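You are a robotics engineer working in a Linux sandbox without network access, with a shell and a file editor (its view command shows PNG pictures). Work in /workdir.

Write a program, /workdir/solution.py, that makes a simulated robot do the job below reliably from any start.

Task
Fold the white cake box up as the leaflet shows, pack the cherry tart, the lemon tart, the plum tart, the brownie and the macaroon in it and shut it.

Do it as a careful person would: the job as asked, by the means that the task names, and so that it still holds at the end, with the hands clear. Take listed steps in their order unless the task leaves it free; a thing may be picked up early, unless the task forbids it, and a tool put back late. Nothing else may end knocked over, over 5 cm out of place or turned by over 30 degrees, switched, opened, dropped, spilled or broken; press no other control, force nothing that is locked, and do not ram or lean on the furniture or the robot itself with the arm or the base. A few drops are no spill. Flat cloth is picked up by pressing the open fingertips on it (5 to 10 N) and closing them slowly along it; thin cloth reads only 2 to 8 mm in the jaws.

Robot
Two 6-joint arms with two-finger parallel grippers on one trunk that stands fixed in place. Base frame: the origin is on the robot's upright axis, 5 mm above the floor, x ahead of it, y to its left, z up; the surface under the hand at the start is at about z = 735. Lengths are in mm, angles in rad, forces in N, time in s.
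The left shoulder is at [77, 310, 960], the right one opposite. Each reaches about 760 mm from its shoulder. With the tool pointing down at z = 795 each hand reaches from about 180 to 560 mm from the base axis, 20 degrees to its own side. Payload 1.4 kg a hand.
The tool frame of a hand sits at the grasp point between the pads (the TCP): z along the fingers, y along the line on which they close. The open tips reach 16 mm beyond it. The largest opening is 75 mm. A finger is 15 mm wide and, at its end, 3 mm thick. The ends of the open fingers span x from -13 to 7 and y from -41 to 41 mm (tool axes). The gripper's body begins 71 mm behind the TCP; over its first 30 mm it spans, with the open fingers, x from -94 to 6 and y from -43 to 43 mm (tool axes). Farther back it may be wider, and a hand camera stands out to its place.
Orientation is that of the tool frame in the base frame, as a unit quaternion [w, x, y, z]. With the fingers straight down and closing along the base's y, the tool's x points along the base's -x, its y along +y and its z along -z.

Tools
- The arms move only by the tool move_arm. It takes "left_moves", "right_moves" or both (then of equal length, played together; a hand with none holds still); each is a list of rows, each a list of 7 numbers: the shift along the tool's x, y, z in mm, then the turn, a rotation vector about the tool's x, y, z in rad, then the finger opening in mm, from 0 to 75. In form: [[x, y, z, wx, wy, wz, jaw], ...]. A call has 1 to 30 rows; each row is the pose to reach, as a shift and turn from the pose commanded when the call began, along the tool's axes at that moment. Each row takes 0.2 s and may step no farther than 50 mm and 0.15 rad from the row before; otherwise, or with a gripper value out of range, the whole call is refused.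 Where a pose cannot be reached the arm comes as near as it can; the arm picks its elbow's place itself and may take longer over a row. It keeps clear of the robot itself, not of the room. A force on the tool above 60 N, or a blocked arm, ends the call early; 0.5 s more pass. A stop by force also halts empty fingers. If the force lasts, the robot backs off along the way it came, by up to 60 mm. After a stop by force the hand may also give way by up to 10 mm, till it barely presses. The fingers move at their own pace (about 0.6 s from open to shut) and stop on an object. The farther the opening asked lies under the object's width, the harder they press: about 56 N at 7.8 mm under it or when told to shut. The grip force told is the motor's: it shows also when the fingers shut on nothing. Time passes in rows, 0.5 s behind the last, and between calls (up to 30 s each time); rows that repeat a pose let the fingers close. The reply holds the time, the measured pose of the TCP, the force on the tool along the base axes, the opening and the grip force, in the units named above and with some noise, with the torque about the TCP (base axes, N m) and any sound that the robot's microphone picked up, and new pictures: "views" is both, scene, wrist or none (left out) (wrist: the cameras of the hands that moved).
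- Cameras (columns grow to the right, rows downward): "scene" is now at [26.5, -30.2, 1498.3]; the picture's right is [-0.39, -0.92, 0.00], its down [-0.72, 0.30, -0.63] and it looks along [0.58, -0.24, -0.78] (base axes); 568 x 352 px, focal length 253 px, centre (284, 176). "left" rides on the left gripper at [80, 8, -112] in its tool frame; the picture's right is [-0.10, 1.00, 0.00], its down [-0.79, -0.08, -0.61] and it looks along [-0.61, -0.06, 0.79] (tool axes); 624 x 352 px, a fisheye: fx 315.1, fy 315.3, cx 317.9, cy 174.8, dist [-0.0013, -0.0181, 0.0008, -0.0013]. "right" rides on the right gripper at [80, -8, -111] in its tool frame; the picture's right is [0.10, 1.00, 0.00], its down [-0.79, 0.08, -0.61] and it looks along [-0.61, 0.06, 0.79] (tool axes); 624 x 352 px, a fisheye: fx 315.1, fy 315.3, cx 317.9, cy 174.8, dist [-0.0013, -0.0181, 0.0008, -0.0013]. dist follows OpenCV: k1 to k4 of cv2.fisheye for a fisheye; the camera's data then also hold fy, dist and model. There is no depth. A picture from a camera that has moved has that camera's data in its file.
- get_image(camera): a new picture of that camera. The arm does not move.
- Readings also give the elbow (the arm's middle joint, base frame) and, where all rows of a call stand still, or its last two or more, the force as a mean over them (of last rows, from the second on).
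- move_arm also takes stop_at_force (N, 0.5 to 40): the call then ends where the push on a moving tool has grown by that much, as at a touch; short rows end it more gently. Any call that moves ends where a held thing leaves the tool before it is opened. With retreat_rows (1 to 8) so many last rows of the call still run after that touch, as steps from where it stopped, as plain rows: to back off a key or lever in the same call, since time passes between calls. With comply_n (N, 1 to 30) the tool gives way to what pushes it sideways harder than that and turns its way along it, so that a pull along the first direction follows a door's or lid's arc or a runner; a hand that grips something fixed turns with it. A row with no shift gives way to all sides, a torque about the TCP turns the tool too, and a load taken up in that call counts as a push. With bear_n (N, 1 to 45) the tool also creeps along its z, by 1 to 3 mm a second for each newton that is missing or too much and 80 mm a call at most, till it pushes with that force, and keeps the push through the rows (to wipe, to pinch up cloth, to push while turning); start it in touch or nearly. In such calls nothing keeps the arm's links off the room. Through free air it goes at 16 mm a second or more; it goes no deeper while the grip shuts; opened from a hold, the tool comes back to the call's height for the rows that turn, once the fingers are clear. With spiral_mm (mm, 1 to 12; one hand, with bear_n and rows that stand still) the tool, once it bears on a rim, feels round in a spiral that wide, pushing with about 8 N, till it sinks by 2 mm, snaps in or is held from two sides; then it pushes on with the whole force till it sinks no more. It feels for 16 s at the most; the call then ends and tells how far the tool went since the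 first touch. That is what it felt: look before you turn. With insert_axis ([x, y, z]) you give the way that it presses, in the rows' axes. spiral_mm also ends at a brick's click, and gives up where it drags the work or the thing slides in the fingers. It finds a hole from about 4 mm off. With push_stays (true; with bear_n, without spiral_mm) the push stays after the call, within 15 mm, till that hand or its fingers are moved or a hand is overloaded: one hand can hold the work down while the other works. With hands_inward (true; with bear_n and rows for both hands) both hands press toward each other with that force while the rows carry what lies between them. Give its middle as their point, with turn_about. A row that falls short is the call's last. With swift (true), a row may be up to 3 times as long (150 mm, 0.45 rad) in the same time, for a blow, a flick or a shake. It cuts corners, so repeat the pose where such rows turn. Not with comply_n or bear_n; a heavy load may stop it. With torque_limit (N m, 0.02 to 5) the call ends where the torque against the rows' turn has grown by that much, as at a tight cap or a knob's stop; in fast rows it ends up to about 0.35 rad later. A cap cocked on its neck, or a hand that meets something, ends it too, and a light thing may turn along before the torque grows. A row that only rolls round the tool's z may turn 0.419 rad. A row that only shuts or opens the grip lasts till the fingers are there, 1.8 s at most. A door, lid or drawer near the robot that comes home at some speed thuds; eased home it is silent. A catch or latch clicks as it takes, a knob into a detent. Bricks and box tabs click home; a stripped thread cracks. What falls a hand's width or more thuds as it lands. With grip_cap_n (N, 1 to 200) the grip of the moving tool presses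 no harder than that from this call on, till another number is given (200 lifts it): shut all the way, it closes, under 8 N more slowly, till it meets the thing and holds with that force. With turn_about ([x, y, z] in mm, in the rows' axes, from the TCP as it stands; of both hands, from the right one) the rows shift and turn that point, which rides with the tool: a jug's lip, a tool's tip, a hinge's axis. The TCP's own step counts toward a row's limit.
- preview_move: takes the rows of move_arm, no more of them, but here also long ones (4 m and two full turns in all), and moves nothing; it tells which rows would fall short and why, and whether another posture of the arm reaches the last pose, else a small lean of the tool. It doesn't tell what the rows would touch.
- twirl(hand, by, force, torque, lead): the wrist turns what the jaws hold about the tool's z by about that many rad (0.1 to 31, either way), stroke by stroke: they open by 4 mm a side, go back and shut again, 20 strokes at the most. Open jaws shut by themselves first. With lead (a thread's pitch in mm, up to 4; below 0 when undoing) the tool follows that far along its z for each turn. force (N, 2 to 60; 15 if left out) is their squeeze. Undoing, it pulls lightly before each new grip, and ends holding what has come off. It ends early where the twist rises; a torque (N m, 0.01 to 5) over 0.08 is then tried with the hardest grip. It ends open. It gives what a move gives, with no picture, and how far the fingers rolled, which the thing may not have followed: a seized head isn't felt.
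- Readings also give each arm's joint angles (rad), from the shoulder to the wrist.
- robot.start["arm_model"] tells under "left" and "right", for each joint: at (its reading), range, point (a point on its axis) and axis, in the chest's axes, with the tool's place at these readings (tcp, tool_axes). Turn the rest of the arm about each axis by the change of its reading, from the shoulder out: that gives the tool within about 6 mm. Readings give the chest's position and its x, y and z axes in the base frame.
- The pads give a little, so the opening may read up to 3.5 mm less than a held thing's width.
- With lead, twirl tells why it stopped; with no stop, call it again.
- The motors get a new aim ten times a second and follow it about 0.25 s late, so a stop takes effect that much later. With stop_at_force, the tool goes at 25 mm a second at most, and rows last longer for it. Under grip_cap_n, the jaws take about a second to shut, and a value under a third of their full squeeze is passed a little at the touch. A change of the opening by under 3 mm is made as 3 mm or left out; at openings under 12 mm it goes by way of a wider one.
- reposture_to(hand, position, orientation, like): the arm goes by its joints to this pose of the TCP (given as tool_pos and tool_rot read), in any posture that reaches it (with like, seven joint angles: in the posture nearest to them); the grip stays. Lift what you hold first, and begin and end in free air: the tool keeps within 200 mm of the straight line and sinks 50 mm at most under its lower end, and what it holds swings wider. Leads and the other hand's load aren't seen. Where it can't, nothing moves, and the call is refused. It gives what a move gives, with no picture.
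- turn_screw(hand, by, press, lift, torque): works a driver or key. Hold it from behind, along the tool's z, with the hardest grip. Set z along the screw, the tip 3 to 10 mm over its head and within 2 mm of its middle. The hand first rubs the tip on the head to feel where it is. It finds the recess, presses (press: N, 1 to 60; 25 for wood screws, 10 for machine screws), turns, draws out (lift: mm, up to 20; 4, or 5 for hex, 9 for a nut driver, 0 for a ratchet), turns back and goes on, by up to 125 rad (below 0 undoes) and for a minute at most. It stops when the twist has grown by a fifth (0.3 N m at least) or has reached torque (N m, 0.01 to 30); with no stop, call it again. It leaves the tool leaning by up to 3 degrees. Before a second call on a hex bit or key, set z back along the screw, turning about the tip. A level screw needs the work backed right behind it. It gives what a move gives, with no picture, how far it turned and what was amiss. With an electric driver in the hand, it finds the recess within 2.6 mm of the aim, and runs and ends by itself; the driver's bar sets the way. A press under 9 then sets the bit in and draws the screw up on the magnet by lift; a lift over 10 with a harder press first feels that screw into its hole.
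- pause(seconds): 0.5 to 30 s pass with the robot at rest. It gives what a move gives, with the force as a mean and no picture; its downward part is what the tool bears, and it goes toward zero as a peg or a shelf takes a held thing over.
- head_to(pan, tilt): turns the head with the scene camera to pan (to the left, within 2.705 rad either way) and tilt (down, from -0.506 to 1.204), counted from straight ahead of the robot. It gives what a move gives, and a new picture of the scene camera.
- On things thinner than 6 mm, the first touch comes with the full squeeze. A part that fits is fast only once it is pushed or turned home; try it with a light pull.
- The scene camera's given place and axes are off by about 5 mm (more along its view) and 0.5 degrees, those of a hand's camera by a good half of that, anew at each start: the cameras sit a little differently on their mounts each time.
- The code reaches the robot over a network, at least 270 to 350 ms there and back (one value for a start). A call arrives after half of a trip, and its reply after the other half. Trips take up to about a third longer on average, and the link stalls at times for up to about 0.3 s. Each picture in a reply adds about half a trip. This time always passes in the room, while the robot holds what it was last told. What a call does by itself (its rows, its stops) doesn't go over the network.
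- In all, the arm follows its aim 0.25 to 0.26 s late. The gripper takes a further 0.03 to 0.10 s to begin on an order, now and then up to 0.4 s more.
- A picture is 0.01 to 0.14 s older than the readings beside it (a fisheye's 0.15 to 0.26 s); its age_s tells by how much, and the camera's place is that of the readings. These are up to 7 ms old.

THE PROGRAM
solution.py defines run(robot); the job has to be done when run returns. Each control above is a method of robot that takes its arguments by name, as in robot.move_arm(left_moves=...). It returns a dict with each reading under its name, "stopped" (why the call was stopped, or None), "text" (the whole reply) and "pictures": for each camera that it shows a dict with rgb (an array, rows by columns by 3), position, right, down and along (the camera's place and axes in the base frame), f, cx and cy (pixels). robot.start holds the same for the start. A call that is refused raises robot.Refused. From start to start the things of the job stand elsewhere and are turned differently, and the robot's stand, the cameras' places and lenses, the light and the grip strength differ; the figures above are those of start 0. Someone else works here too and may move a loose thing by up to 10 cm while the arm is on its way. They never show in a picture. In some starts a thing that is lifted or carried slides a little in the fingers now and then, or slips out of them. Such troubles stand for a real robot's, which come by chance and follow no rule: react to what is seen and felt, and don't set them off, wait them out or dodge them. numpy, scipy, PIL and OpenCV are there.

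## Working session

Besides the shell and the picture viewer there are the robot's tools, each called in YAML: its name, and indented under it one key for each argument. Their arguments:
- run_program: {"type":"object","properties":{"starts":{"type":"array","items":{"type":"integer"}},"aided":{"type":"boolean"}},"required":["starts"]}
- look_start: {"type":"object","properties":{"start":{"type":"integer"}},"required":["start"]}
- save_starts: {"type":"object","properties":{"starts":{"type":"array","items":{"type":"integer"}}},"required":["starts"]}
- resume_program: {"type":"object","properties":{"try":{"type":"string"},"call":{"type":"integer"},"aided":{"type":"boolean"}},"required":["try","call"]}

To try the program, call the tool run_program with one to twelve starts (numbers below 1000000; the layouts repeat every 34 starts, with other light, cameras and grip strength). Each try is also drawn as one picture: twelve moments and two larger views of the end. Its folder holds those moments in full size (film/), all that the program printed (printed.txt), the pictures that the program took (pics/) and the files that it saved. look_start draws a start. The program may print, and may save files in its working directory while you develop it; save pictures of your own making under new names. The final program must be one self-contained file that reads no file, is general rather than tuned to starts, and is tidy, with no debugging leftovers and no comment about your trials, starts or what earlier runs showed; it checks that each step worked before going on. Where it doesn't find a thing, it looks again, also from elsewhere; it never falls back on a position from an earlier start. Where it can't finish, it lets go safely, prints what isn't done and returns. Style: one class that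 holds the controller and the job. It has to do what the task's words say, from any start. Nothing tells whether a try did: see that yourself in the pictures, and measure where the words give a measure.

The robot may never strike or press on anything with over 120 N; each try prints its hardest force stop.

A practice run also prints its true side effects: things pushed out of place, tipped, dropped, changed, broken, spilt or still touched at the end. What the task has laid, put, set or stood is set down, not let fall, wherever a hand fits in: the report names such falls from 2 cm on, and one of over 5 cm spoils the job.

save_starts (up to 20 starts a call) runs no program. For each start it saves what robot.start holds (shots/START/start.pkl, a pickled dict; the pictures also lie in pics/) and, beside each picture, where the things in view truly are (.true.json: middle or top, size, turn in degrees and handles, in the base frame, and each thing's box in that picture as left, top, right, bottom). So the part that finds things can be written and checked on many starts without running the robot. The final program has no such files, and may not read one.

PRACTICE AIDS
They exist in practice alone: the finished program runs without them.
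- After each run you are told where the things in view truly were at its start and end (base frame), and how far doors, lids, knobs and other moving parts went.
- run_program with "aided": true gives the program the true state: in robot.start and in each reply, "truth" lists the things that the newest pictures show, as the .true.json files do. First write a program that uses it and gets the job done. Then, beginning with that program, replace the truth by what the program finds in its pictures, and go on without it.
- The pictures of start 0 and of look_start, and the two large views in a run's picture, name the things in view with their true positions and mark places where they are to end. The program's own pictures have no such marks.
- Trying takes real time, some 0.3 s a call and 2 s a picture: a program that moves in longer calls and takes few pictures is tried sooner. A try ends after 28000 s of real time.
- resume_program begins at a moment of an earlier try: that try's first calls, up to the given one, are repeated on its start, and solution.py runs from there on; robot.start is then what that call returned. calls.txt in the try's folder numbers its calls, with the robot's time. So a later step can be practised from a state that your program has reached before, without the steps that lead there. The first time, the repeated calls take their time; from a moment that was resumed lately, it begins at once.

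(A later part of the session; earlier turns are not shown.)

```bash
cd /workdir/dev; cat p1_arm.py
```

```text
class CakeBoxPacker:
    def __init__(self, robot):
        self.robot = robot
        self.reading = dict(robot.start)
        self.chest = np.array([0, 0, robot.start['chest position'][2]])
        self.mount = {hand: np.zeros(3) for hand in HANDS}
        self.x = np.zeros(35 + len(NAMES))
        offsets = [.015, .025, .025, .035, .035, .05]
        self.P = np.diag(np.r_[[300, 300, 12, .001, .001, 2], offsets, SLACK_SD, offsets, SLACK_SD,
                               [5, 5, 7, .009, .009, .009], [.01] * (len(NAMES) - 1)] ** 2)
        self.x[[*PLACE, 2]] = *WORKPLACE, 740.
        self.aim, self.goal = {}, {}
        for hand in HANDS:
            self.aim[hand], self.goal[hand] = self.joints(hand), Way(self.tool(hand), 75.)
        self.rims = self.rim_points()
        self.skin = self.skin_points()
        self.hulls = [ConvexHull(part).equations for part in [FINGER] + BODY]
        self.scenery = {}
        self.table = self.free = np.full(GRID.shape[:2], 100, np.float32)
        self.calibrated, self.adrift = set(), set()
        self.board = np.zeros(GRID.shape[:2], bool)
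        self.white, self.loose, self.packed = {}, {}, {}
        self.clicks = self.failures = 0

    # ------------------------------------------------------------------ kinematics

    def forward(self, hand, q):
        """The tool's pose at these joint angles, the Jacobian, and a point on each joint's axis."""
        R, t = np.eye(3), self.chest
        points, axes = np.empty((6, 3)), np.empty((6, 3))
        for i in range(6):
            points[i], axes[i] = R @ AXIS_POINTS[i] + t, R @ AXES[i]
            R = R @ rotation(AXES[i] * q[i])
            t = points[i] - R @ AXIS_POINTS[i]
        mirror = MIRROR[hand]
        tool = mirror @ pose(R, t) @ TOOL @ mirror
        points, axes = apply(mirror, points), apply(mirror, axes) * mirror[1, 1]
        return tool, np.vstack([np.cross(axes, tool[:3, 3] - points).T, axes.T]), points

    def solve(self, hand, target, leeway=0.):
        """The joint readings that truly put the tool at the target; None if there are none."""
        M = MIRROR[hand] @ nudged(target, -self.x[SLACK[hand]]) @ MIRROR[hand] @ inverse(TOOL)
        wrist = apply(M, AXIS_POINTS[5]) - self.chest - AXIS_POINTS[0]
        swing = np.arctan2(wrist[1], wrist[0])
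        R = rotation(-swing * UP) @ M[:3, :3]
        pitch, bend, roll = np.arctan2(R[0, 1], R[2, 1]), np.arccos(np.clip(R[1, 1], -1, 1)), np.arctan2(R[1, 0], -R[1, 2])
        pitch = (pitch + np.pi / 2) % (2 * np.pi) - np.pi / 2
        out, up = np.hypot(*wrist[:2]) - 20 - 74 * np.sin(pitch), wrist[2] - 74 * np.cos(pitch)
        upper, fore, kink = 264., np.hypot(60, 245), np.arctan2(60, 245)
        cosine = (out ** 2 + up ** 2 - upper ** 2 - fore ** 2) / (2 * upper * fore)
        if abs(cosine) > 1:
            return None
        elbow = np.arccos(cosine)
        shoulder = np.arctan2(out, up) - np.arctan2(fore * np.sin(elbow), upper + fore * cosine)
        q = np.array([swing, shoulder, elbow + kink, pitch - shoulder - elbow - kink, bend, roll]) - self.x[OFFSETS[hand]]
        return q if np.all((q > SPAN[0] - leeway) & (q < SPAN[1] + leeway)) else None

    def joints(self, hand):
        return np.delete(self.reading[hand + '_joint angles'], 2)

    def read_tool(self, hand):
        return pose(self.forward(hand, self.joints(hand))[0][:3, :3], self.reading[hand + '_tool_pos'])

    def tool(self, hand, x=None):
        """Where the tool truly is, as far as the filter knows."""
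        x = self.x if x is None else x
        q = self.joints(hand)
        bent = gap(self.forward(hand, q)[0], self.forward(hand, q + x[OFFSETS[hand]])[0])
        return nudged(nudged(self.read_tool(hand), bent), x[SLACK[hand]])

    # ------------------------------------------------------------------ motion

    def call(self, name, **arguments):
        before = {hand: self.read_tool(hand) for hand in HANDS}
        reply = getattr(self.robot, name)(**arguments)
        self.reading.update(reply)
        self.clicks += sum(line.count('click') for line in reply['text'].splitlines() if line.startswith('heard'))
        for hand in HANDS:
            moved = gap(before[hand], self.read_tool(hand))
            keep = np.exp(-np.linalg.norm(moved[:3]) / 200 - np.linalg.norm(moved[3:]))
            part = SLACK[hand]
            self.x[part] *= keep
            self.P[part] *= keep
            self.P[:, part] *= keep
            self.P[part, part] += np.diag((1 - keep ** 2) * SLACK_SD ** 2)
        return reply

    def rows(self, hand, ways, speed):
        """Waypoints cut into steps of one row each."""
        rows, here = [], self.goal[hand]
        for way in ways:
            way = way._replace(jaw=here.jaw if way.jaw is None else way.jaw)
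            twist, stride = gap(here.pose, way.pose), .2 * (way.speed or speed)
            count = int(np.ceil(max(np.linalg.norm(twist[:3]) / min(stride, 40), np.abs(way.push - here.push)[:3].max() / 8,
                                    np.linalg.norm(twist[3:]) / min(.12, stride / 120), 1)))
            rows += [Way(nudged(here.pose, twist * share), way.jaw, here.push + (way.push - here.push) * share)
                     for share in np.arange(1, count + 1) / count]
            here = way
        return rows

    def give(self, hand, q, push):
        """How far the soft joints give under a push."""
        return push @ self.forward(hand, q)[1] / STIFFNESS if push.any() else np.zeros(6)

    def sprung(self, hand, q, push):
        """The command under which the joints rest at q and exert the push, or as much of it as they may."""
        give = self.give(hand, q, push)
        return q + give * MOST_GIVE / max(MOST_GIVE, *np.abs(give))

    def aims(self, hand, rows):
        """The joint angles to command for the rows, each joint led by its friction."""
        aims, at, lead = [], self.joints(hand), 0.
        for row in rows:
            q = self.solve(hand, row.pose, leeway=.1)
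            if q is None:
                raise Trouble(f'the {hand} arm cannot reach a pose')
            want = np.clip((q - at) / .003, -1, 1)
            lead = np.where(np.abs(want) > .1, want, .6 * lead)
            at = np.clip(at, q + (lead - 1) * JOINT_LAG, q + (lead + 1) * JOINT_LAG)
            aims.append(self.sprung(hand, q, row.push) + lead * JOINT_LAG)
        return np.clip(aims, SPAN[0] + .004, SPAN[1] - .004)

    def move(self, speed=200., hold=0, views=None, grip=None, slips=4, **ways):
        """Takes one or both hands through their waypoints, and holds the last for some rows.

        The robot stops when the card slides out of a grip; the move is then taken up again, so many times at most.
        """
        rows = {hand: self.rows(hand, way, speed) for hand, way in ways.items()}
        count = max(map(len, rows.values())) + hold
        rows = {hand: own + own[-1:] * (count - len(own)) for hand, own in rows.items()}
        aims = {hand: np.vstack([self.aim[hand], self.aims(hand, own)]) for hand, own in rows.items()}
        poses = {hand: [self.forward(hand, q)[0] for q in own] for hand, own in aims.items()}
        places = [0.]
        for k in range(count):
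            size = np.max([np.linalg.norm(gap(own[k], own[k + 1]).reshape(2, 3), axis=1) / [48, .144] for own in poses.values()])
            places += list(np.linspace(k, k + 1, int(size) + 2)[1:])
        for first in range(1, len(places), 30):
            part = places[first:first + 30]
            arguments = {'views': views} if views and part[-1] == count else {}
            if grip:
                arguments['grip_cap_n'] = grip
            sent = {hand: np.transpose([np.interp(part, range(count + 1), own) for own in aims[hand].T]) for hand in rows}
            for hand in rows:
                back = inverse(self.forward(hand, self.aim[hand])[0])
                moves = [back @ self.forward(hand, q)[0] for q in sent[hand]]
                arguments[hand + '_moves'] = [[*map(float, M[:3, 3]), *map(float, rotvec(M[:3, :3])),
                                               float(rows[hand][int(np.ceil(place)) - 1].jaw)] for M, place in zip(moves, part)]
            reply = self.call('move_arm', **arguments)
            for hand in rows:
                self.aim[hand], self.goal[hand] = sent[hand][-1], rows[hand][int(np.ceil(part[-1])) - 1]
            if reply['stopped'] or 'out of reach' in reply['text']:
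                for hand in rows:
                    self.aim[hand], self.goal[hand] = self.joints(hand), Way(self.tool(hand), self.goal[hand].jaw)
                self.adrift.update(rows)
                slip = re.search(r'row (\d+).*left the tool', reply['stopped'] or '')
                if not (slip and slips):
                    raise Trouble(f"a move ended early ({reply['stopped'] or 'out of reach'})")
                done = min(int(part[int(slip[1]) - 1]), count - 1)
                return self.move(speed, 0, views, grip, slips - 1, **{hand: own[done:] for hand, own in rows.items()})
        return reply

    # ------------------------------------------------------------------ keeping clear

    @staticmethod
    def skin_points():
        """Points all over the flat blank, for each panel."""
        skin = {}
        for name, (_, _, _, outline) in PANELS.items():
            low, high = np.min(outline, 0) + .5, np.max(outline, 0) - .5
            grid = np.stack(np.meshgrid(*(np.linspace(a, b, int((b - a) / 11) + 2) for a, b in zip(low, high))), -1)
            grid = grid.reshape(-1, 2)[inside(outline, grid.reshape(-1, 2))]
            skin[name] = np.c_[grid, np.full(len(grid), CARD / 2)]
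        return skin

    def box_points(self, x=None):
        box = self.box(x)
        return np.vstack([apply(box @ M, self.skin[name]) for name, M in self.panel_poses(x).items()])

    def arm_points(self, hand, way=None):
        """Points all over a hand and points along its arm's links: as they are now, or at a waypoint."""
        q = self.joints(hand) if way is None else self.solve(hand, way.pose, leeway=.1)
        tool, _, joints = self.forward(hand, q + self.x[OFFSETS[hand]])
        finger = FILLED[0] + [0, (way or self.goal[hand]).jaw / 2, 0]
        return (apply(tool, np.vstack([finger, finger * [1, -1, 1], *FILLED[1:]])),
                np.linspace(joints[1:4], joints[2:5], 6).reshape(-1, 3))

    def clearance(self, hand, way, points, other=None):
        """How far a hand and its arm stay from the points, the trunk and the other arm (at a waypoint, if given)."""
        q = self.solve(hand, way.pose, leeway=.1)
        if q is None:
            return -1000.
        other_parts, other_links = self.arm_points(OTHER[hand], other)
        local = apply(inverse(way.pose), np.vstack([points, other_parts]))
        local = local[np.abs(local - [0, 0, -87]).max(1) < 170]
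        finger = np.c_[local[:, 0], np.abs(local[:, 1]) - way.jaw / 2, local[:, 2]]
        room = [(own @ hull[:, :3].T + hull[:, 3]).max(1).min(initial=60)
                for own, hull in zip([finger] + [local] * len(BODY), self.hulls)]
        parts, links = self.arm_points(hand, way)
        high = points[points[:, 2] > links[:, 2].min() - 110]
        room += [cdist(links, high).min(initial=110) - 50, cdist(links, other_links).min() - 100,
                 cdist(links, other_parts).min() - 55, cdist(parts, other_links).min() - 55]
        parts = apply(self.forward(hand, self.sprung(hand, q, way.push))[0], np.vstack(self.hand_parts(way.jaw)))
        room.append(np.maximum(parts[:, 0] - 178, np.minimum(parts[:, 2] - self.chest[2] + 50, parts[:, 0] - 110)).min())
        return min(room)

    def ease(self, hand, way):
        """How far a waypoint lies inside the arm's reach, roughly in mm."""
        q = self.solve(hand, way.pose)
        if q is None:
            return -1000.
        both = np.array([q, self.sprung(hand, q, way.push)])
        to_stretch = 516 * (1 - np.cos((both[:, 2].min() - .24) / 2))
        to_stops = np.minimum(both - SPAN[0], SPAN[1] - both) - [.03, .03, .03, .03, .08, .03]
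        return min(1.5 * (to_stretch - 2), 300 * to_stops.min(), 23 + 130 * (MOST_GIVE - np.abs(self.give(hand, q, way.push)).max()))

    def room(self, hand, ways, points, other=None):
        """The least ease and clearance along waypoints, and table under the fingertips where they press down.

        The other hand is taken to be parked, or at the waypoint given.
        """
        least = 1000.
        for way in ways:
            least = min(least, self.ease(hand, way))
            if way.push[2] < -10:
                tips = apply(way.pose, TIP + np.outer([-.5, .5], [0, way.jaw, 0]))
                least = min(least, sample(self.table, cells(tips)[None]).min())
            if least < 0:
                return least
        for way in ways:
            least = min(least, self.clearance(hand, way, points, other or PARKED[OTHER[hand]]))
            if least < 0:
                break
        return least

    def roomiest(self, options, room):
        """The first option with ample room (a later one after failures), else the one with the most: its room and itself."""
        best, ample = (-1000., None), 0
        for option in options:
            own = room(option)
            if own > min(best[0], AMPLE):
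                best = (own, option)
            ample += own > AMPLE
            if ample > self.failures:
                break
        return best

    def obstacles(self, box=True):
        points = np.vstack([np.zeros((0, 3)), *self.scenery.values(), *([self.box_points(), self.contents()] if box else [])])
        return points[points[:, 2] > self.x[2] + 6]

    def lifted(self, hand, M, height):
        """The pose raised, and drawn in towards the shoulder as far as its reach needs."""
        inward = unit((SHOULDER[hand] - M[:3, 3]) * [1, 1, 0])
        for shift in (0, 1, -1, 2, -2, 3, 4, 6):
            raised = pose(p=height * (UP + shift * inward / 8)) @ M
            if not height or self.ease(hand, Way(raised)) > 0:
                return raised
        return None

    def route(self, hand, target, jaw):
        """Waypoints up, across and down to the target that keep as clear of everything as can be."""
        here, points, routes = self.goal[hand], self.obstacles(), []
        for level in self.x[2] + np.array([45, 90, 140, 200, 260, 320]):
            ends = [self.lifted(hand, M, max(0., level - M[2, 3])) for M in (here.pose, target)]
            a, b = (None if M is None else self.solve(hand, M, leeway=.1) for M in ends)
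            if a is None or b is None:
                continue
            across = [Way(nudged(self.forward(hand, q + self.x[OFFSETS[hand]])[0], self.x[SLACK[hand]]), jaw)
                      for q in np.linspace(a, b, int(np.abs(b - a).max() / .08) + 2)]
            lowest = min(apply(way.pose, np.vstack(self.hand_parts(jaw)))[:, 2].min() for way in across) - self.x[2]
            room = min(lowest, *(self.clearance(hand, way, points) for way in across))
            routes.append((room, [Way(ends[0], here.jaw), *across[1:], Way(target, jaw, speed=120)]))
            if room > 18:
                break
        room, ways = max(routes, key=lambda route: route[0], default=(-1, None))
        if room < 0:
            raise Trouble(f'there is no clear way for the {hand} hand')
        return ways

    def travel(self, hand, target, jaw=None, **options):
        jaw = self.goal[hand].jaw if jaw is None else jaw
        return self.move(**{hand: self.route(hand, target, jaw)}, **options)

    def park(self, *hands):
        """Takes hands out of the way. After a stop, which shifts an arm's command, that is set anew."""
        for hand in hands:
            if np.abs(gap(self.goal[hand].pose, PARKED[hand].pose)).max() > .01:
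                self.travel(hand, PARKED[hand].pose, 75., grip=200)
            if hand in self.adrift:
                tool = self.forward(hand, self.aim[hand])[0]
                self.call('reposture_to', hand=hand, position=tool[:3, 3].tolist(), like=np.insert(self.aim[hand], 2, 0).tolist(),
                          orientation=np.roll(Rotation.from_matrix(tool[:3, :3]).as_quat(), 1).tolist())
                self.adrift.remove(hand)

    @staticmethod
    def downward(hand, point, roll=0., lean=0.):
        """Axes of a hand over a point: its camera turned by roll from the shoulder's side, its fingers leaning away."""
        out = unit((point - SHOULDER[hand]) * [1, 1, 0])
        across = np.cross(UP, out)
        return about(across, -lean) @ about(UP, roll) @ np.array([-out, across, -UP]).T

    def vantage(self, hand, point, distance, rolls=(0, 40, -40, 80, -80)):
        """A clear pose from which the hand's camera sees the point, just above the fingertips."""
        points = self.obstacles()
        for lean in (0, 15, -15, 30, 45, 58):
            for roll in rolls:
                R = self.downward(hand, point, roll, lean)
                M = pose(R, point - R @ ([80, 0, -112] + distance * unit([-.52, 0, 1])))
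                if self.room(hand, [Way(M, 75.)], points) > 12:
                    return M
        raise Trouble(f'the {hand} camera cannot be brought to look at a place')
```

```bash
cd /workdir/dev; cat p2_see.py; cat nt.sh; cat tips.py
```

```text
    # ------------------------------------------------------------------ the box's model

    def box(self, x=None):
        return nudged(np.eye(4), np.r_[(self.x if x is None else x)[:5], 0]) @ pose(
            rotation(UP * (self.x if x is None else x)[5]))

    def angle(self, name):
        return self.x[CREASE[name]]

    def panel_poses(self, x=None):
        """Each panel's pose in the box frame."""
        x = self.x if x is None else x
        poses = {'floor': np.eye(4)}
        for name in NAMES[1:]:
            parent, point, away, _ = PANELS[name]
            point = np.array([*point, CARD / 2])
            R = rotation(np.array([away[1], -away[0], 0]) * np.radians(x[CREASE[name]]))
            poses[name] = poses[parent] @ pose(R, point - R @ point)
        return poses

    @staticmethod
    def carried(name):
        """Indices of a panel and of all that hang on it."""
        return [NAMES.index(name)] + [i for other in NAMES if PANELS[other][0] == name
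                                      for i in CakeBoxPacker.carried(other)]

    @staticmethod
    def rim_points():
        """Points round each panel: its index, u, v, the outward normal and the panel beyond (-1 at a cut edge)."""
        rows = []
        for index, name in enumerate(NAMES):
            for outline in [PANELS[name][3]] + SLOTS * (name == 'floor'):
                outline = np.array(outline, float)
                for a, b in zip(outline, np.roll(outline, -1, 0)):
                    count = int(np.linalg.norm(b - a) / 4 + .1)
                    normal = unit([b[1] - a[1], a[0] - b[0]])
                    points = a + np.outer((np.arange(count) + .5) / max(count, 1), b - a)
                    beyond = np.full(count, -1)
                    for i, other in enumerate(NAMES):
                        beyond[inside(PANELS[other][3], points + .5 * normal) & (i != index)] = i
                    rows += [(index, *point, *normal, i) for point, i in zip(points, beyond)]
        return np.array(rows)

    def visible_rims(self, eye, x):
        """The cut edges and outlining creases that an eye sees, in the box frame: panel index, point, normal, tangent."""
        poses = np.array(list(self.panel_poses(x).values()))
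        eyes = np.array([apply(inverse(M), eye) for M in poses])
        over = eyes[:, 2] > CARD / 2
        index, beyond = self.rims[:, [0, 5]].astype(int).T
        rims = self.rims[(beyond < 0) | (eyes[index, 2] < -5) & over[beyond]]
        index = rims[:, 0].astype(int)
        flat = np.c_[rims[:, 1:3], CARD * over[index]]
        sight = unit(eyes[index] - flat)
        facing = (sight[:, :2] * rims[:, 3:5]).sum(1) > 0
        points = np.einsum('nij,nj->ni', poses[index, :3, :3], flat) + poses[index, :3, 3]
        normals = np.einsum('nij,nj->ni', poses[index, :3, :3], np.c_[rims[:, 3:5], facing * (.5 - over[index]) * 2])
        seen = facing | (np.abs(sight[:, 2]) > .08)
        for i, name in enumerate(NAMES):
            local = apply(inverse(poses[i]), points)
            t = (eyes[i, 2] - CARD / 2) / (eyes[i, 2] - local[:, 2] + 1e-9)
            behind = np.flatnonzero((t > 0) & (t < .997) & (index != i) & seen)
            hits = eyes[i] + t[behind, None] * (local[behind] - eyes[i])
            seen[behind[inside(PANELS[name][3], hits)]] = False
        return index[seen], points[seen], normals[seen], np.cross(poses[index, :3, 2], normals)[seen]

    # ------------------------------------------------------------------ seeing

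    def camera(self, name, picture, x=None):
        """A camera's true pose."""
        x = self.x if x is None else x
        axes = np.transpose([picture['right'], picture['down'], picture['along']])
        told = pose(Rotation.from_matrix(axes).as_matrix(), picture['position'])
        if name == 'scene':
            return nudged(told, x[SLACK[name]])
        return self.tool(name, x) @ pose(p=self.mount[name]) @ inverse(self.read_tool(name)) @ told

    @staticmethod
    def hand_parts(jaw):
        """Convex parts of a hand, in its tool frame."""
        return [(FINGER + [0, jaw / 2, 0]) * [1, s, 1] for s in (1, -1)] + BODY

    def hidden(self, name, picture):
        """The pixels that the robot itself covers."""
        mask = np.zeros(picture['rgb'].shape[:2], np.uint8)
        to_camera = inverse(self.camera(name, picture))
        for hand in HANDS:
            parts = self.hand_parts(self.reading[hand + '_gripper_width'])
            parts = [apply(self.tool(hand), part) for part in (parts[:3] if hand == name else parts)]
            if hand != name:
                points = self.forward(hand, self.joints(hand))[2]
                ball = corners((-36, -36, -36), (36, 36, 36))
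                parts += [np.vstack([a + ball, b + ball]) for a, b in zip(points[:-1], points[1:])]
            for part in parts:
                part = apply(to_camera, part)
                share = np.linspace(0, 1, 4)[:, None, None, None]
                part = (part[:, None] * share + part[None] * (1 - share)).reshape(-1, 3)
                part = part[part[:, 2] > 20]
                if len(part) > 2:
                    pixels = np.clip(project(picture, part), -3000, 3000).astype(np.int32)
                    cv2.fillConvexPoly(mask, cv2.convexHull(pixels), 1)
        grow = 5 if name == 'scene' else 11
        return cv2.dilate(mask, np.ones((grow, grow), np.uint8)).astype(np.float32)

    @staticmethod
    def whiteness(picture):
        rgb = picture['rgb'].astype(np.float32)
        return np.log(cv2.GaussianBlur((rgb.min(2) + rgb.mean(2)) / 2, (0, 0), .7) + 60)

    def view_of_rims(self, name, picture, mask, x):
        """The rim points in a picture: panel index, base-frame point, pixel, outward pixel normal, weight."""
        camera, box = self.camera(name, picture, x), self.box(x)
        index, points, normals, tangents = self.visible_rims(apply(inverse(box), camera[:3, 3]), x)
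        to_camera = inverse(camera) @ box
        local = apply(to_camera, points)
        pixels = project(picture, local)
        along = project(picture, apply(to_camera, points + tangents)) - pixels
        across = unit(np.c_[along[:, 1], -along[:, 0]])
        across *= np.sign(((project(picture, apply(to_camera, points + normals)) - pixels) * across).sum(1))[:, None]
        keep = np.all((pixels > 3) & (pixels < np.array(mask.shape[::-1]) - 4), 1) & (unit(local)[:, 2] > .5)
        keep[keep] = mask[pixels[keep, 1].astype(int), pixels[keep, 0].astype(int)] == 0
        weight = np.minimum(1, np.linalg.norm(along, axis=1) * 4 / 3)
        return index[keep], apply(box, points[keep]), pixels[keep], across[keep], weight[keep]

    @staticmethod
    def edges_near(white, mask, pixels, across, reach):
        """For each pixel the way to the nearest good drop from card to background, and its strength."""
        steps = np.arange(-reach - 2, reach + 3.)
        line = pixels[:, None] + steps[None, :, None] * across[:, None]
        aside = 1.5 * np.c_[-across[:, 1], across[:, 0]][:, None]
        profile = (sample(white, line) + sample(white, line + aside) + sample(white, line - aside)) / 3
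        drop = (profile[:, :-2] - profile[:, 2:]) * (sample(mask, line)[:, 1:-1] == 0)
        peak = (drop[:, 1:-1] >= drop[:, :-2]) & (drop[:, 1:-1] > drop[:, 2:])
        merit = peak * np.minimum(drop[:, 1:-1], .2) * (1 - .5 * (steps[2:-2] / reach) ** 2)
        best, row = merit.argmax(1), np.arange(len(pixels))
        a, b, c = drop[row, best], drop[row, best + 1], drop[row, best + 2]
        way = steps[2:-2][best] + np.clip(.5 * (a - c) / (a - 2 * b + c - 1e-9), -.5, .5)
        return way, np.clip((b - .04) / .08, 0, 1) * (merit.max(1) > 0)

    def edge_jacobian(self, name, picture, x, index, points, pixels, across):
        """How far each rim pixel moves along its normal for each part of the state."""
        camera, box = self.camera(name, picture, x), self.box(x)
        to_camera = inverse(camera)
        slope = np.stack([((project(picture, apply(to_camera, points + .1 * e)) - pixels) * across).sum(1) * 10
                          for e in np.eye(3)], 1)
        J = np.zeros((len(points), len(x)))
        J[:, BOX] = np.c_[slope, np.cross(points - box[:3, 3], slope)]
        centre = camera[:3, 3] if name == 'scene' else self.tool(name, x)[:3, 3]
        J[:, SLACK[name]] = -np.c_[slope, np.cross(points - centre, slope)]
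        if name != 'scene':
            J[:, OFFSETS[name]] = J[:, SLACK[name]] @ self.forward(name, self.joints(name))[1]
        for crease, M in list(self.panel_poses(x).items())[1:]:
            _, point, away, _ = PANELS[crease]
            axis, point = (box @ M)[:3, :3] @ [away[1], -away[0], 0], apply(box @ M, [*point, CARD / 2])
            swing = (np.cross(axis, points - point) * slope).sum(1) * np.pi / 180
            J[:, CREASE[crease]] = swing * np.isin(index, self.carried(crease))
        return J

    def fit(self, views, x, reaches, skip=()):
        """Fits the state to the card's edges in the views, starting from x and leaving out the panels to skip.

        Returns the state, its covariance, and for each panel the weight of its rim that was found and in view.
        """
        prior = np.linalg.inv(self.P)
        tally = np.zeros((2, len(NAMES)))
        for reach in reaches:
            parts = []
            for name, picture, white, mask in views:
                index, points, pixels, across, weight = self.view_of_rims(name, picture, mask, x)
                if len(index):
                    near = max(2, reach // 3) if name == 'scene' else reach
                    way, strength = self.edges_near(white, mask, pixels, across, near)
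                    J = self.edge_jacobian(name, picture, x, index, points, pixels, across)
                    parts.append((J, way, strength, weight * ~np.isin(index, skip), index, np.full(len(way), near)))
            if not parts:
                return self.x, self.P, tally
            J, way, strength, weight, index, near = (np.concatenate(part) for part in zip(*parts))
            step = np.zeros(len(x))
            for share in (1, 1 / 2, 1 / 3, 1 / 4, 1 / 4):
                w = strength * weight / (1 + ((way - J @ step) / (share * near + .3)) ** 2) ** 2 / np.maximum(2, near / 2) ** 2
                information = J.T @ (J * w[:, None]) + prior
                step = np.linalg.solve(information, J.T @ (w * way) - prior @ (x - self.x))
            x = x + step
        found = (strength > .2) & (np.abs(way - J @ step) < 1.5)
        tally = np.array([np.bincount(index, weight * found, len(NAMES)), np.bincount(index, weight, len(NAMES))])
        return x, np.linalg.inv(information), tally

    def views(self, pictures):
        return [(name, picture, self.whiteness(picture), self.hidden(name, picture))
                for name, picture in pictures.items()]

    def loosen(self, shift=0., turn=0., **creases):
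        """Tells the filter that the box may have slid, or that creases are near new angles: name=(angle, spread)."""
        self.P[PLACE, PLACE] += np.array([shift, shift, np.radians(turn)]) ** 2
        for name, (angle, spread) in creases.items():
            i = CREASE[name]
            self.P[i] = self.P[:, i] = 0
            self.x[i], self.P[i, i] = angle, spread ** 2

    def scan(self, views, x, name):
        """The angle of a crease at which the edges of what it carries show best."""
        def merit(angle):
            trial, total = x.copy(), -((angle - x[CREASE[name]]) / 40) ** 2
            trial[CREASE[name]] = angle
            for camera, picture, white, mask in views:
                index, _, pixels, across, weight = self.view_of_rims(camera, picture, mask, trial)
                own = np.isin(index, self.carried(name))
                if own.any():
                    way, strength = self.edges_near(white, mask, pixels[own], across[own], 4)
                    total += weight[own] @ (strength * np.exp(-way ** 2 / (1.5 if camera == 'scene' else 6)) - .3)
            return total

        return max(np.arange(0., 111, 2), key=merit)

    @staticmethod
    def sound(tally):
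        """Whether enough of the edges that should show were found."""
        return tally[0].sum() > max(25, .62 * tally[1].sum())

    def see(self, reply, *changed):
        """Updates the filter from a reply's pictures, after the named creases have changed."""
        views = self.views(reply['pictures'])
        skip = [index for name in changed for index in self.carried(name)]
        self.loosen(4, 2)
        for name in NAMES[1:]:
            self.P[CREASE[name], CREASE[name]] += 2. * (self.angle(name) > FLAT)
        x, _, tally = self.fit(views, self.x, (24, 16, 10, 6, 4), skip)
        scene = [view for view in views if view[0] == 'scene']
        if scene and tally[0].sum() < .75 * tally[1].sum():
            self.loosen(50, 20)
            for start in self.likely_states(scene[0], self.x[5] + np.radians(np.arange(-45, 46, 3)))[:2]:
                start = self.fit(scene, start, (12, 6), skip)[0]
                other, _, count = self.fit(views, start, (12, 8, 6, 4), skip)
                if count.sum(1) @ [1, -.5] > tally.sum(1) @ [1, -.5]:
                    x, tally = other, count
        for name in changed:
            x[CREASE[name]] = self.scan(views, x, name)
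            self.loosen(**{name: (x[CREASE[name]], 4)})
        x, P, tally = self.fit(views, x, (6, 4, 3))
        if not self.sound(tally):
            raise Trouble('the box does not look as it should')
        self.x, self.P = x, P
        return tally

    @staticmethod
    def apex_near(picture, pixel, reach):
        """The end of the dark finger that points up towards this pixel, and its contrast."""
        left, top = np.round(pixel).astype(int) - reach
        grey = cv2.resize(picture['rgb'][top:top + 2 * reach + 8, left:left + 2 * reach + 1].astype(np.float32).mean(2), None,
                          fx=4, fy=4, interpolation=cv2.INTER_CUBIC)
        dark, light = np.percentile(grey[-12:], 8), np.percentile(grey[:4 * reach], 25)
        count, labels = cv2.connectedComponents((grey < (dark + light) / 2).astype(np.uint8))
        rows, columns = np.nonzero(labels == np.bincount(labels[-1], labels[-1] > 0, count).argmax())
        end = [columns[rows <= rows.min() + 8].mean() + .5, rows.min()]
        return np.array([left, top]) + np.array(end) / 4 - .5, (light - dark) * (rows.min() > 0)

    def find_fingertips(self, hand, picture):
        """Learns where the camera sits against the fingertips, from a picture of them over the white card."""
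        self.mount[hand] = np.zeros(3)
        to_camera = inverse(self.camera(hand, picture)) @ self.tool(hand)
        tips = np.array([[6.5, s * (self.reading[hand + '_gripper_width'] / 2 + 1.9), 16] for s in (1, -1)])
        pixels = project(picture, apply(to_camera, tips))
        seen, contrast = zip(*(self.apex_near(picture, self.apex_near(picture, pixel, 28)[0], 12) for pixel in pixels))
        J = np.stack([(project(picture, apply(to_camera, tips - e)) - pixels).ravel() for e in np.eye(3)], 1)
        off = (seen - pixels).ravel()
        mount = np.linalg.solve(J.T @ J + .04 * np.eye(3), J.T @ off)
        good = min(contrast) > 40 and np.abs(J @ mount - off).max() < 1.8 and np.abs(mount).max() < 15
        self.mount[hand] = mount * good
        return good
#!/bin/bash
# compact notes: nt.sh RUN_START [from] [to]
r=${1%_*}; n=${1#*_}
sed -E 's/ ?ERR box\[[^]]*\] -?[0-9.]+ t0//; s/  +/ /g; s/\[ /[/g' /workdir/runs/${r}_start$n/notes.txt | grep -vE '^ ?[0-9]+ see 0\.(7[2-9]|[89][0-9]) *$' | awk -v a=${2:-0} -v b=${3:-9999} '$1>=a && $1<=b' | cut -c1-${W:-170}
"""tips.py RUN hand crease from to: fingertips (out, up, along) from a crease after each call"""
import sys; sys.path.insert(0,'/workdir/dev')
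from ov import *
run,h,cr,a,b=sys.argv[1:6]; L=load(runs(run.replace('_','_start'))[0])
for n in range(int(a),int(b)+1):
    s,r,e=at(L,n)
    if h+'_moves' not in e['args'] and not r.get('truth'): continue
    F=S.inverse(s.crease(cr)); T=F@s.tool(h); G=F@s.goal[h].pose; w=r[h+'_gripper_width']; j=w/2+1.2; g=s.goal[h].jaw/2+1.2
    f=lambda T,j: sorted(S.apply(T,S.TIP+[[0,j,0],[0,-j,0]])[:,1:].round().astype(int).tolist())
    tl=lambda T: round(np.degrees(np.arctan2(T[1,2],-T[2,2])))
    print(n,e['tag'].split('/')[-1],f(T,j),tl(T),'goal',f(G,g),tl(G),'F',(F[:3,:3]@r[h+'_ft_force']).round(),'w',w,'g',r[h+'_grasp_force'],{k:round(s.truth[k]['now']) for k in sys.argv[6:] if s.tt.get(k)==n} or '')
```

```bash
cd /workdir; cat > dev/e_roll.py <<'E'
def exp(s):
    roller,holder=Stance('left',1,45,0),Stance('right',1,-50,12); frame=s.crease('front'); R=lambda: rep(s,'left','front','front','top','inner')
    def at(tip,height=0.,press=0.,out=8.5,lead=0.):
        span=np.array([out-tip[0],tip[1]]); jaw=np.hypot(*span)-2.5
        return s.fingertip(frame,roller,(out,height),lead-np.degrees(np.arctan2(span[1],span[0])),jaw,(0,-press),jaw/2+2.5)
    held=partial(s.astride,frame,holder,34)
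    s.move(right=[held(TILT,s.goal['right'].jaw-7,press=PRESS)],hold=1,grip=13); rep(s,'right','front','front','top','inner')
    P0=(-22,57)
    s.move(left=[at(P0,40,out=62),at(P0,6),at(P0,-1)._replace(speed=30),at(P0,press=24)],speed=80,hold=1); R()
    arc=[np.array([-6.8,42.7])+polar(35,177.5+a) for a in (0,15,30,45,60,75)]
    path=[(*P0,0),(-30,48,2)]+[(*p,l) for p,l in zip(arc,(4,5,4,2,0,0))]
    for k in range(1,len(path)):
        s.move(left=[at(p[:2],press=24,lead=p[2]) for p in finer(path[k-1:k+1],3)],speed=35,hold=1,grip=40); R()
        if k==2: rep(s,'right','front')
    rep(s,'right','front')
    s.move(right=[held(TILT,68,press=PRESS),held(TILT,68,press=6),held(TILT,68,4),held(TILT,68,70)],speed=80,grip=200); R()
    s.loosen(front=(89,2),top=(80,5),inner=(90,5),sideR=(89,2),sideL=(89,2),fearR=(90,1),fearL=(90,1)); s.park('right')
    a=partial(s.fingertip,frame,s.upright(roller)[1])
    s.move(left=[a((-5,3),-3,14,(0,-10))],speed=40,hold=2); R()
    s.move(left=[a((-3.4,3),0,0,(0,-8))],hold=4,grip=200); R()
    s.move(left=[a((-3.4,3),10,0,(0,-15))],speed=40,hold=2); R()
    s.move(left=[a((-3.4,3),0,0,(0,-8))],speed=40,hold=2); R()
    s.move(left=[a((-3.4,6),0,0)]+[a((-3.4,8),0,40)]*3+[a((-3.4,70),0,40)],speed=80,hold=2,views='both'); R()
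E
dev/mk.sh dev/e_roll.py runs/055_start24 120; dev/nt.sh 055_24 105 130; dev/nt.sh 055_16 95 120
```

```text
105 see 0.83 top=23 
106 bend top plan 76 jaw 46 w 52 g 8.7
107 see 0.81 top=31 
108 bend top plan 91 jaw 39 w 42 g 6.4
109 see 0.78 top=41 
111 bend top plan 150 jaw 18 w 18 g 0.1
112 see 0.74 top=79 
112 FOLD THE FRONT WALL UP r+1/0/0 room 25 cpu 0
114 bend front plan 47 jaw 37 w 49 g 12.9
115 see 0.81 front=18 
116 bend front plan 76 jaw 45 w 54 g 9.5
117 see 0.80 front=32 
117 ROLL THE INNER WALL OVER (r+1/-50/12 l+1/45/0) room 11 cpu 1
119 bend front plan 84 jaw 54 w 54 g 0.1
120 see 0.66 front=78 top=71 moved [-0.2 -3.2 0. ] 
127 FAIL the box does not look as it should ['roll_over:1240', 'see:1849', 'see:827']
 95 bend top plan 93 jaw 38 w 38 g 0.1
 96 see 0.87 top=37 
 98 bend top plan 150 jaw 17 w 18 g 0.1
 99 see 0.83 top=78 
 99 FOLD THE FRONT WALL UP r+1/0/12 room 30 cpu 0
101 bend front plan 47 jaw 37 w 49 g 11.5
102 see 0.81 front=20 
103 bend front plan 79 jaw 44 w 53 g 8.5
104 see 0.85 front=29 
104 ROLL THE INNER WALL OVER (r+1/-50/22 l+1/45/0) room 16 cpu 1
107 bend front plan 84 jaw 52 w 53 g 0.1
108 see 0.81 front=79 top=73 
110 !! stopped stopped in row 22 (left hand): the force on the tool passed its limit at 83 N (the readings are from after the stop); the commanded pose is now the measure
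110 FAIL a move ended early (stopped in row 22 (left hand): the force on the tool passed its limit at 83 N (the reading ['roll_over:1230', 'move:440']
114 !! heard: thud park
117 see 0.78 front=49 top=84 inner=3 moved [0.3 8.2 1.8] ERR front 49/43 ERR top 84/64 ERR inner 3/33 ERR fearR 97/79
117 ROLL THE INNER WALL OVER (r+1/-50/22 l+1/45/0) room 16 cpu 1
118 see 0.80 ERR top 86/64 ERR inner 5/33 ERR fearR 97/79 ERR fearL 94/81
119 bend front plan 84 jaw 56 w 55 g 0.1
120 see 0.76 front=83 top=84 moved [0.3 -3.1 -0.1] ERR top 84/58 ERR inner 6/33 ERR fearR 93/105
```

resume_program:
  try: "055_start24"
  call: 120
  aided: true

```text
start 24: the program ran to its end; ended at 601 s after 18 calls; force stops 0; side effects: none; picture: runs/061_start24/film.png
truly, at the start (base frame, mm): white cake box middle [458.0, -119.0, 751.0], turned 168.0 degrees; cherry tart middle [326.0, 176.0, 773.0], turned -88.0 degrees; white cake box inside top [458.0, -120.0, 753.0], turned 168.0 degrees; lemon tart middle [324.0, 256.0, 773.0], turned -51.0 degrees; plum tart middle [322.0, 336.0, 773.0], turned -14.0 degrees; brownie middle [400.0, 214.0, 774.0], turned -80.0 degrees; macaroon middle [398.0, 304.0, 774.0], turned -88.0 degrees; cooling board middle [361.0, 257.0, 756.0], turned 2.0 degrees; white cake box right front ear middle [367.0, 12.0, 751.0], turned to 0.0 degrees (shut 90.0, open 0.0); white cake box right side middle [344.0, -94.0, 751.0], turned to 0.0 degrees (shut 90.0, open 0.0); white cake box right back ear middle [322.0, -198.0, 751.0], turned to 0.0 degrees (shut 90.0, open 0.0); white cake box front wall middle [481.0, -14.0, 751.0], turned to -0.0 degrees (shut 90.0, open 0.0); white cake box wall top middle [486.0, 10.0, 751.0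], turned to -0.0 degrees (shut 90.0, open 0.0); white cake box inner wall middle [490.0, 33.0, 751.0], turned to 0.0 degrees (shut 90.0, open 0.0); white cake box back wall middle [436.0, -223.0, 751.0], turned to -0.0 degrees (shut 90.0, open 0.0); white cake box right lid wing middle [309.0, -303.0, 751.0], turned to 0.0 degrees (shut 90.0, open 0.0)
truly, at the end (base frame, mm): white cake box middle [459.0, -115.0, 751.0], turned -165.0 degrees; cherry tart middle [326.0, 176.0, 773.0], turned -88.0 degrees; white cake box inside top [459.0, -117.0, 753.0], turned -165.0 degrees; lemon tart middle [324.0, 256.0, 773.0], turned -51.0 degrees; plum tart middle [322.0, 336.0, 773.0], turned -14.0 degrees; brownie middle [400.0, 214.0, 774.0], turned -80.0 degrees; macaroon middle [398.0, 304.0, 774.0], turned -88.0 degrees; white cake box wall top middle [437.0, -34.0, 793.0], turned to 75.7 degrees (shut 90.0, open 0.0); white cake box inner wall middle [439.0, -41.0, 774.0], turned to 93.7 degrees (shut 90.0, open 0.0); white cake box front wall middle [436.0, -31.0, 772.0], turned to 88.6 degrees (shut 90.0, open 0.0); white cake box right front ear middle [368.0, -53.0, 773.0], turned to 89.4 degrees (shut 90.0, open 0.0); white cake box left side middle [553.0, -90.0, 772.0], turned to 87.9 degrees (shut 90.0, open 0.0); white cake box right side middle [365.0, -141.0, 772.0], turned to 87.9 degrees (shut 90.0, open 0.0); white cake box left back ear middle [552.0, -177.0, 773.0], turned to 88.9 degrees (shut 90.0, open 0.0); white cake box right back ear middle [410.0, -215.0, 773.0], turned to 88.6 degrees (shut 90.0, open 0.0); white cake box back wall middle [487.0, -219.0, 751.0], turned to -0.2 degrees (shut 90.0, open 0.0)
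truly, parts that move: white cake box right front ear turns from 90 (shut) to 0 (open) degrees: 0 at the start, 0 to 117.9 on the way, 89.4 at the end; white cake box right side turns from 90 (shut) to 0 (open) degrees: 0 at the start, 0 to 92.3 on the way, 87.9 at the end; white cake box right back ear turns from 90 (shut) to 0 (open) degrees: 0 at the start, 0 to 88.8 on the way, 88.6 at the end; white cake box front wall turns from 90 (shut) to 0 (open) degrees: -0 at the start, -0 to 91.8 on the way, 88.6 at the end; white cake box wall top turns from 90 (shut) to 0 (open) degrees: -0 at the start, -0 to 81.1 on the way, 75.7 at the end; white cake box inner wall turns from 90 (shut) to 0 (open) degrees: 0 at the start, 0 to 101 on the way, 93.7 at the end; white cake box back wall turns from 90 (shut) to 0 (open) degrees: -0 at the start, -1.5 to 4.3 on the way, -0.2 at the end; white cake box right lid wing turns from 90 (shut) to 0 (open) degrees: 0 at the start, 0 to 0 on the way, 0 at the end
```

```bash
cd /workdir; dev/nt.sh 061_24
```

```text
121 [[-35, 0], [11, 29]] 32 F [-2. 2. 24.] w 52.4 g 8.3 [80, 68, 3] [411.0, -81.0, 751.0] 0
122 [[-19, 48], [13, -6]] -60 F [1. -2. 23.] w 60.5 g 0.0 [80, 74, 4] [411.0, -81.0, 751.0] 0
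123 [[-29, 38], [11, -6]] -48 F [1. 1. 22.] w 57.4 g 0.0 [88, 81, 8] [411.0, -81.0, 751.0] 0
124 [[-40, 35], [11, -6]] -39 F [0. 3. 26.] w 63.6 g 0.1 [92, 79, 12] [411.0, -81.0, 751.0] 0
124 [[-32, -1], [9, 26]] 33 F [1. 3. 21.] w 46.5 g 0.0 [] [411.0, -81.0, 751.0] 0
125 [[-41, 33], [10, -1]] -34 F [-0. 7. 26.] w 59.1 g 4.6 [92, 76, 18] [411.0, -81.0, 751.0] 0
126 [[-40, 29], [7, 2]] -30 F [-1. 7. 26.] w 51.8 g 5.1 [92, 74, 22] [411.0, -81.0, 751.0] 0
127 [[-35, 23], [6, 3]] -26 F [-1. 6. 28.] w 43.7 g 6.4 [89, 76, 34] [411.0, -81.0, 751.0] 0
128 [[-29, 17], [6, 2]] -23 F [-3. 3. 28.] w 35.3 g 7.9 [90, 53, 74] [411.0, -81.0, 751.0] 0
129 [[-21, 11], [6, 1]] -21 F [-3. 4. 28.] w 26.9 g 20.6 [91, 42, 101] [411.0, -81.0, 751.0] 0
129 [[-32, -1], [9, 26]] 33 F [0. 2. 23.] w 46.5 g 0.2 [] [411.0, -81.0, 751.0] 0
130 !! stopped in row 9 (left hand): the held thing left the tool; the commanded p exp
131 [[-25, 11], [0, 0]] -23 F [-0. 1. 3.] w 24.6 g 1.0 [88, 69, 88] [411.0, -83.0, 752.0] 0
134 [[-43, 56], [-24, 51]] -15 F [-1. 1. -3.] w 17.9 g 35.0 [88, 78, 90] [437.0, -103.0, 791.0] 9
135 [[-48, 77], [-29, 72]] -14 F [-0. -1. -1.] w 17.4 g 56.7 [88, 78, 90] [446.0, -107.0, 811.0] 11
136 [[-67, 57], [-48, 54]] -7 F [-2. 2. 0.] w 16.8 g 56.8 [88, 77, 91] [452.0, -124.0, 785.0] 12
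137 [[-47, 71], [-29, 67]] -14 F [5. -4. -1.] w 16.5 g 57.2 [88, 76, 93] [445.0, -109.0, 808.0] 10
138 [[-45, 179], [-5, 166]] -19 F [-1. 2. -1.] w 39.5 g 0.1 [89, 76, 94] [459.0, -115.0, 751.0] 0
138 END t 601 cpu 1
```

```bash
cd /workdir; cat > /tmp/t.py <<'E'
import pickle,sys,numpy as np
np.set_printoptions(precision=1,suppress=True)
for run,a,b in (('061_start24',129,133),('055_start16',109,111)):
    L=pickle.load(open(f'runs/{run}/log.pkl','rb'))
    for n,r,e in L:
        if e and a<=e['n']<=b and r: print(e['n'],n,[k for k in e['args'] if 'moves' in k],r['left_ft_force'],r['right_ft_force'],r['left_tool_pos'],r['right_tool_pos'],r['stopped'])
E
python3 /tmp/t.py
```

```text
129 move_arm ['left_moves'] [-3.4, 3.1, 27.9] [-0.2, 1.9, 23.0] [434.6, 9.6, 770.9] [344.1, -29.9, 772.8] None
130 move_arm ['right_moves'] [0.7, 0.3, -0.2] [0.8, 0.3, 0.9] [437.6, 5.4, 770.5] [344.2, -21.5, 828.5] stopped in row 9 (left hand): the held thing left the tool; the commanded pose is now the measured one
131 move_arm ['right_moves'] [-0.6, 0.5, 2.7] [2.1, 1.8, -2.0] [438.1, 5.9, 770.2] [347.5, -25.4, 855.6] None
132 move_arm ['right_moves'] [-0.9, 0.5, 2.1] [-0.7, 1.5, -0.7] [438.0, 5.9, 770.2] [240.4, -473.0, 1005.1] None
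133 reposture_to [] [0.7, 0.5, 2.9] [-2.3, 1.7, -2.8] [438.0, 5.9, 770.2] [241.2, -474.3, 1006.1] None
109 move_arm ['left_moves'] [-2.9, 1.6, 23.9] [-0.8, 2.1, 23.0] [482.1, 52.5, 776.4] [374.0, 6.6, 772.9] None
110 move_arm ['left_moves'] [4.4, -2.1, 2.5] [-1.6, 0.2, 3.2] [473.3, 51.2, 768.3] [381.0, 14.8, 785.5] stopped in row 22 (left hand): the force on the tool passed its limit at 83 N (the readings are from after the stop); the commanded pose is now the measured one
111 move_arm ['left_moves'] [4.7, -1.3, 2.0] [-1.2, -1.8, 2.7] [476.2, 45.9, 770.9] [381.2, 14.5, 785.4] None
```

```bash
cd /workdir/dev; python3 - <<'E'
import re
p='p1_arm.py'; t=open(p).read()
old=t[t.index("            if reply['stopped'] or 'out of reach' in reply['text']:"):t.index("        return reply\n\n    # ------------------------------------------------------------------ keeping clear")]
new='''            if reply['stopped'] or 'out of reach' in reply['text']:
                rest = {hand: [way] for hand, way in self.goal.items() if way.push.any()}
                for hand in HANDS if reply['stopped'] else rows:
                    self.aim[hand], self.goal[hand] = self.joints(hand), Way(self.tool(hand), self.goal[hand].jaw)
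                    self.adrift.add(hand)
                slip = re.search(r'row (\\d+).*left the tool', reply['stopped'] or '')
                if not (slip and slips):
                    raise Trouble(f"a move ended early ({reply['stopped'] or 'out of reach'})")
                done = min(int(part[int(slip[1]) - 1]), count - 1)
                return self.move(speed, 0, views, grip, slips - 1, **rest | {hand: own[done:] for hand, own in rows.items()})
'''
open(p,'w').write(t.replace(old,new))
E
cat > e_roll.py <<'E'
def exp(s):
    roller=Stance('left',1,45,0); holder=Stance('right',1,-50,12 if s.ncall==120 else 22); frame=s.crease('front'); R=lambda: rep(s,'left','front','front','top','inner')
    def at(lean, jaw, height=0., press=0., out=8.5): return s.fingertip(frame, roller, (out, height), -lean, jaw, (0, -press), jaw / 2 + 2.5)
    held=partial(s.astride,frame,holder)
    s.move(left=[at(62,62,40,out=62),at(62,62,6),at(62,62,-1)._replace(speed=30),at(62,62,press=20)]+[at(*p,press=24)._replace(speed=40) for p in finer([(62,62),(49,58),(37,62)],3)],speed=80,hold=1); R()
    s.move(right=[held(34,TILT,60,press=PRESS),held(34,TILT,66,press=3),held(36,TILT,70,2),held(47,TILT,75,2),held(47,TILT,75,-1),held(47,TILT,75,press=PRESS),held(47,TILT,56,press=PRESS)],speed=50,hold=3,grip=10); R(); rep(s,'right','front')
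    path=[(37,62),(30,56),(25,48),(22,40),(20,32),(17,25),(14,19)]
    s.move(left=[at(*p,press=30) for p in finer(path,3)],speed=35,hold=2,grip=40); R()
    rep(s,'right','front')
    s.move(right=[held(47,TILT,75,press=PRESS),held(47,TILT,75,press=6),held(44,TILT,75,4),held(38,TILT,75,70)],speed=80,grip=200); R()
    s.loosen(front=(89,2),top=(80,5),inner=(90,5),sideR=(89,2),sideL=(89,2),fearR=(90,1),fearL=(90,1)); s.park('right')
    a=partial(s.fingertip,frame,s.upright(roller)[1])
    s.move(left=[a((-5,3),-3,14,(0,-10))],speed=40,hold=2); R()
    s.move(left=[a((-3.4,3),0,0,(0,-8))],hold=4,grip=200); R()
    s.move(left=[a((-3.4,3),10,0,(0,-15))],speed=40,hold=2); R()
    s.move(left=[a((-3.4,3),0,0,(0,-8))],speed=40,hold=2); R()
    s.move(left=[a((-3.4,6),0,0)]+[a((-3.4,8),0,40)]*3+[a((-3.4,70),0,40)],speed=80,hold=2,views='both'); R()
E
cd ..; dev/mk.sh dev/e_roll.py runs/055_start24 120
```

```text
(no output)
```

resume_program:
  try: "055_start24"
  call: 120
  aided: true

```text
start 24: the program ran to its end; ended at 594 s after 12 calls; force stops 0; side effects: none; picture: runs/062_start24/film.png
truly, at the start (base frame, mm): white cake box middle [458.0, -119.0, 751.0], turned 168.0 degrees; cherry tart middle [326.0, 176.0, 773.0], turned -88.0 degrees; white cake box inside top [458.0, -120.0, 753.0], turned 168.0 degrees; lemon tart middle [324.0, 256.0, 773.0], turned -51.0 degrees; plum tart middle [322.0, 336.0, 773.0], turned -14.0 degrees; brownie middle [400.0, 214.0, 774.0], turned -80.0 degrees; macaroon middle [398.0, 304.0, 774.0], turned -88.0 degrees; cooling board middle [361.0, 257.0, 756.0], turned 2.0 degrees; white cake box right front ear middle [367.0, 12.0, 751.0], turned to 0.0 degrees (shut 90.0, open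 0.0); white cake box right side middle [344.0, -94.0, 751.0], turned to 0.0 degrees (shut 90.0, open 0.0); white cake box right back ear middle [322.0, -198.0, 751.0], turned to 0.0 degrees (shut 90.0, open 0.0); white cake box front wall middle [481.0, -14.0, 751.0], turned to -0.0 degrees (shut 90.0, open 0.0); white cake box wall top middle [486.0, 10.0, 751.0], turned to -0.0 degrees (shut 90.0, open 0.0); white cake box inner wall middle [490.0, 33.0, 751.0], turned to 0.0 degrees (shut 90.0, open 0.0); white cake box back wall middle [436.0, -223.0, 751.0], turned to -0.0 degrees (shut 90.0, open 0.0); white cake box right lid wing middle [309.0, -303.0, 751.0], turned to 0.0 degrees (shut 90.0, open 0.0)
truly, at the end (base frame, mm): white cake box middle [401.0, -65.0, 751.0], turned -169.0 degrees; cherry tart middle [326.0, 176.0, 773.0], turned -88.0 degrees; white cake box inside top [402.0, -67.0, 753.0], turned -169.0 degrees; lemon tart middle [324.0, 256.0, 773.0], turned -51.0 degrees; plum tart middle [322.0, 336.0, 773.0], turned -14.0 degrees; brownie middle [400.0, 214.0, 774.0], turned -80.0 degrees; macaroon middle [398.0, 304.0, 774.0], turned -88.0 degrees; white cake box wall top middle [385.0, 22.0, 794.0], turned to 68.2 degrees (shut 90.0, open 0.0); white cake box inner wall middle [389.0, 2.0, 786.0], turned to 56.7 degrees (shut 90.0, open 0.0); white cake box front wall middle [385.0, 23.0, 772.0], turned to 82.4 degrees (shut 90.0, open 0.0); white cake box left side middle [497.0, -47.0, 772.0], turned to 87.4 degrees (shut 90.0, open 0.0); white cake box left back ear middle [490.0, -133.0, 773.0], turned to 88.9 degrees (shut 90.0, open 0.0); white cake box right side middle [306.0, -84.0, 772.0], turned to 87.4 degrees (shut 90.0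, open 0.0); white cake box back wall middle [422.0, -171.0, 751.0], turned to 0.0 degrees (shut 90.0, open 0.0); white cake box right back ear middle [344.0, -161.0, 773.0], turned to 88.6 degrees (shut 90.0, open 0.0); cooling board middle [361.0, 257.0, 756.0], turned 2.0 degrees
truly, parts that move: white cake box right front ear turns from 90 (shut) to 0 (open) degrees: 0 at the start, 0 to 121.8 on the way, 88.7 at the end; white cake box right side turns from 90 (shut) to 0 (open) degrees: 0 at the start, 0 to 92.4 on the way, 87.4 at the end; white cake box right back ear turns from 90 (shut) to 0 (open) degrees: 0 at the start, 0 to 88.8 on the way, 88.6 at the end; white cake box front wall turns from 90 (shut) to 0 (open) degrees: -0 at the start, -0 to 91.8 on the way, 82.4 at the end; white cake box wall top turns from 90 (shut) to 0 (open) degrees: -0 at the start, -0 to 85.4 on the way, 68.2 at the end; white cake box inner wall turns from 90 (shut) to 0 (open) degrees: 0 at the start, 0 to 111.8 on the way, 56.7 at the end; white cake box back wall turns from 90 (shut) to 0 (open) degrees: -0 at the start, -1.1 to 0.1 on the way, 0 at the end; white cake box right lid wing turns from 90 (shut) to 0 (open) degrees: 0 at the start, 0 to 0 on the way, 0 at the end
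```

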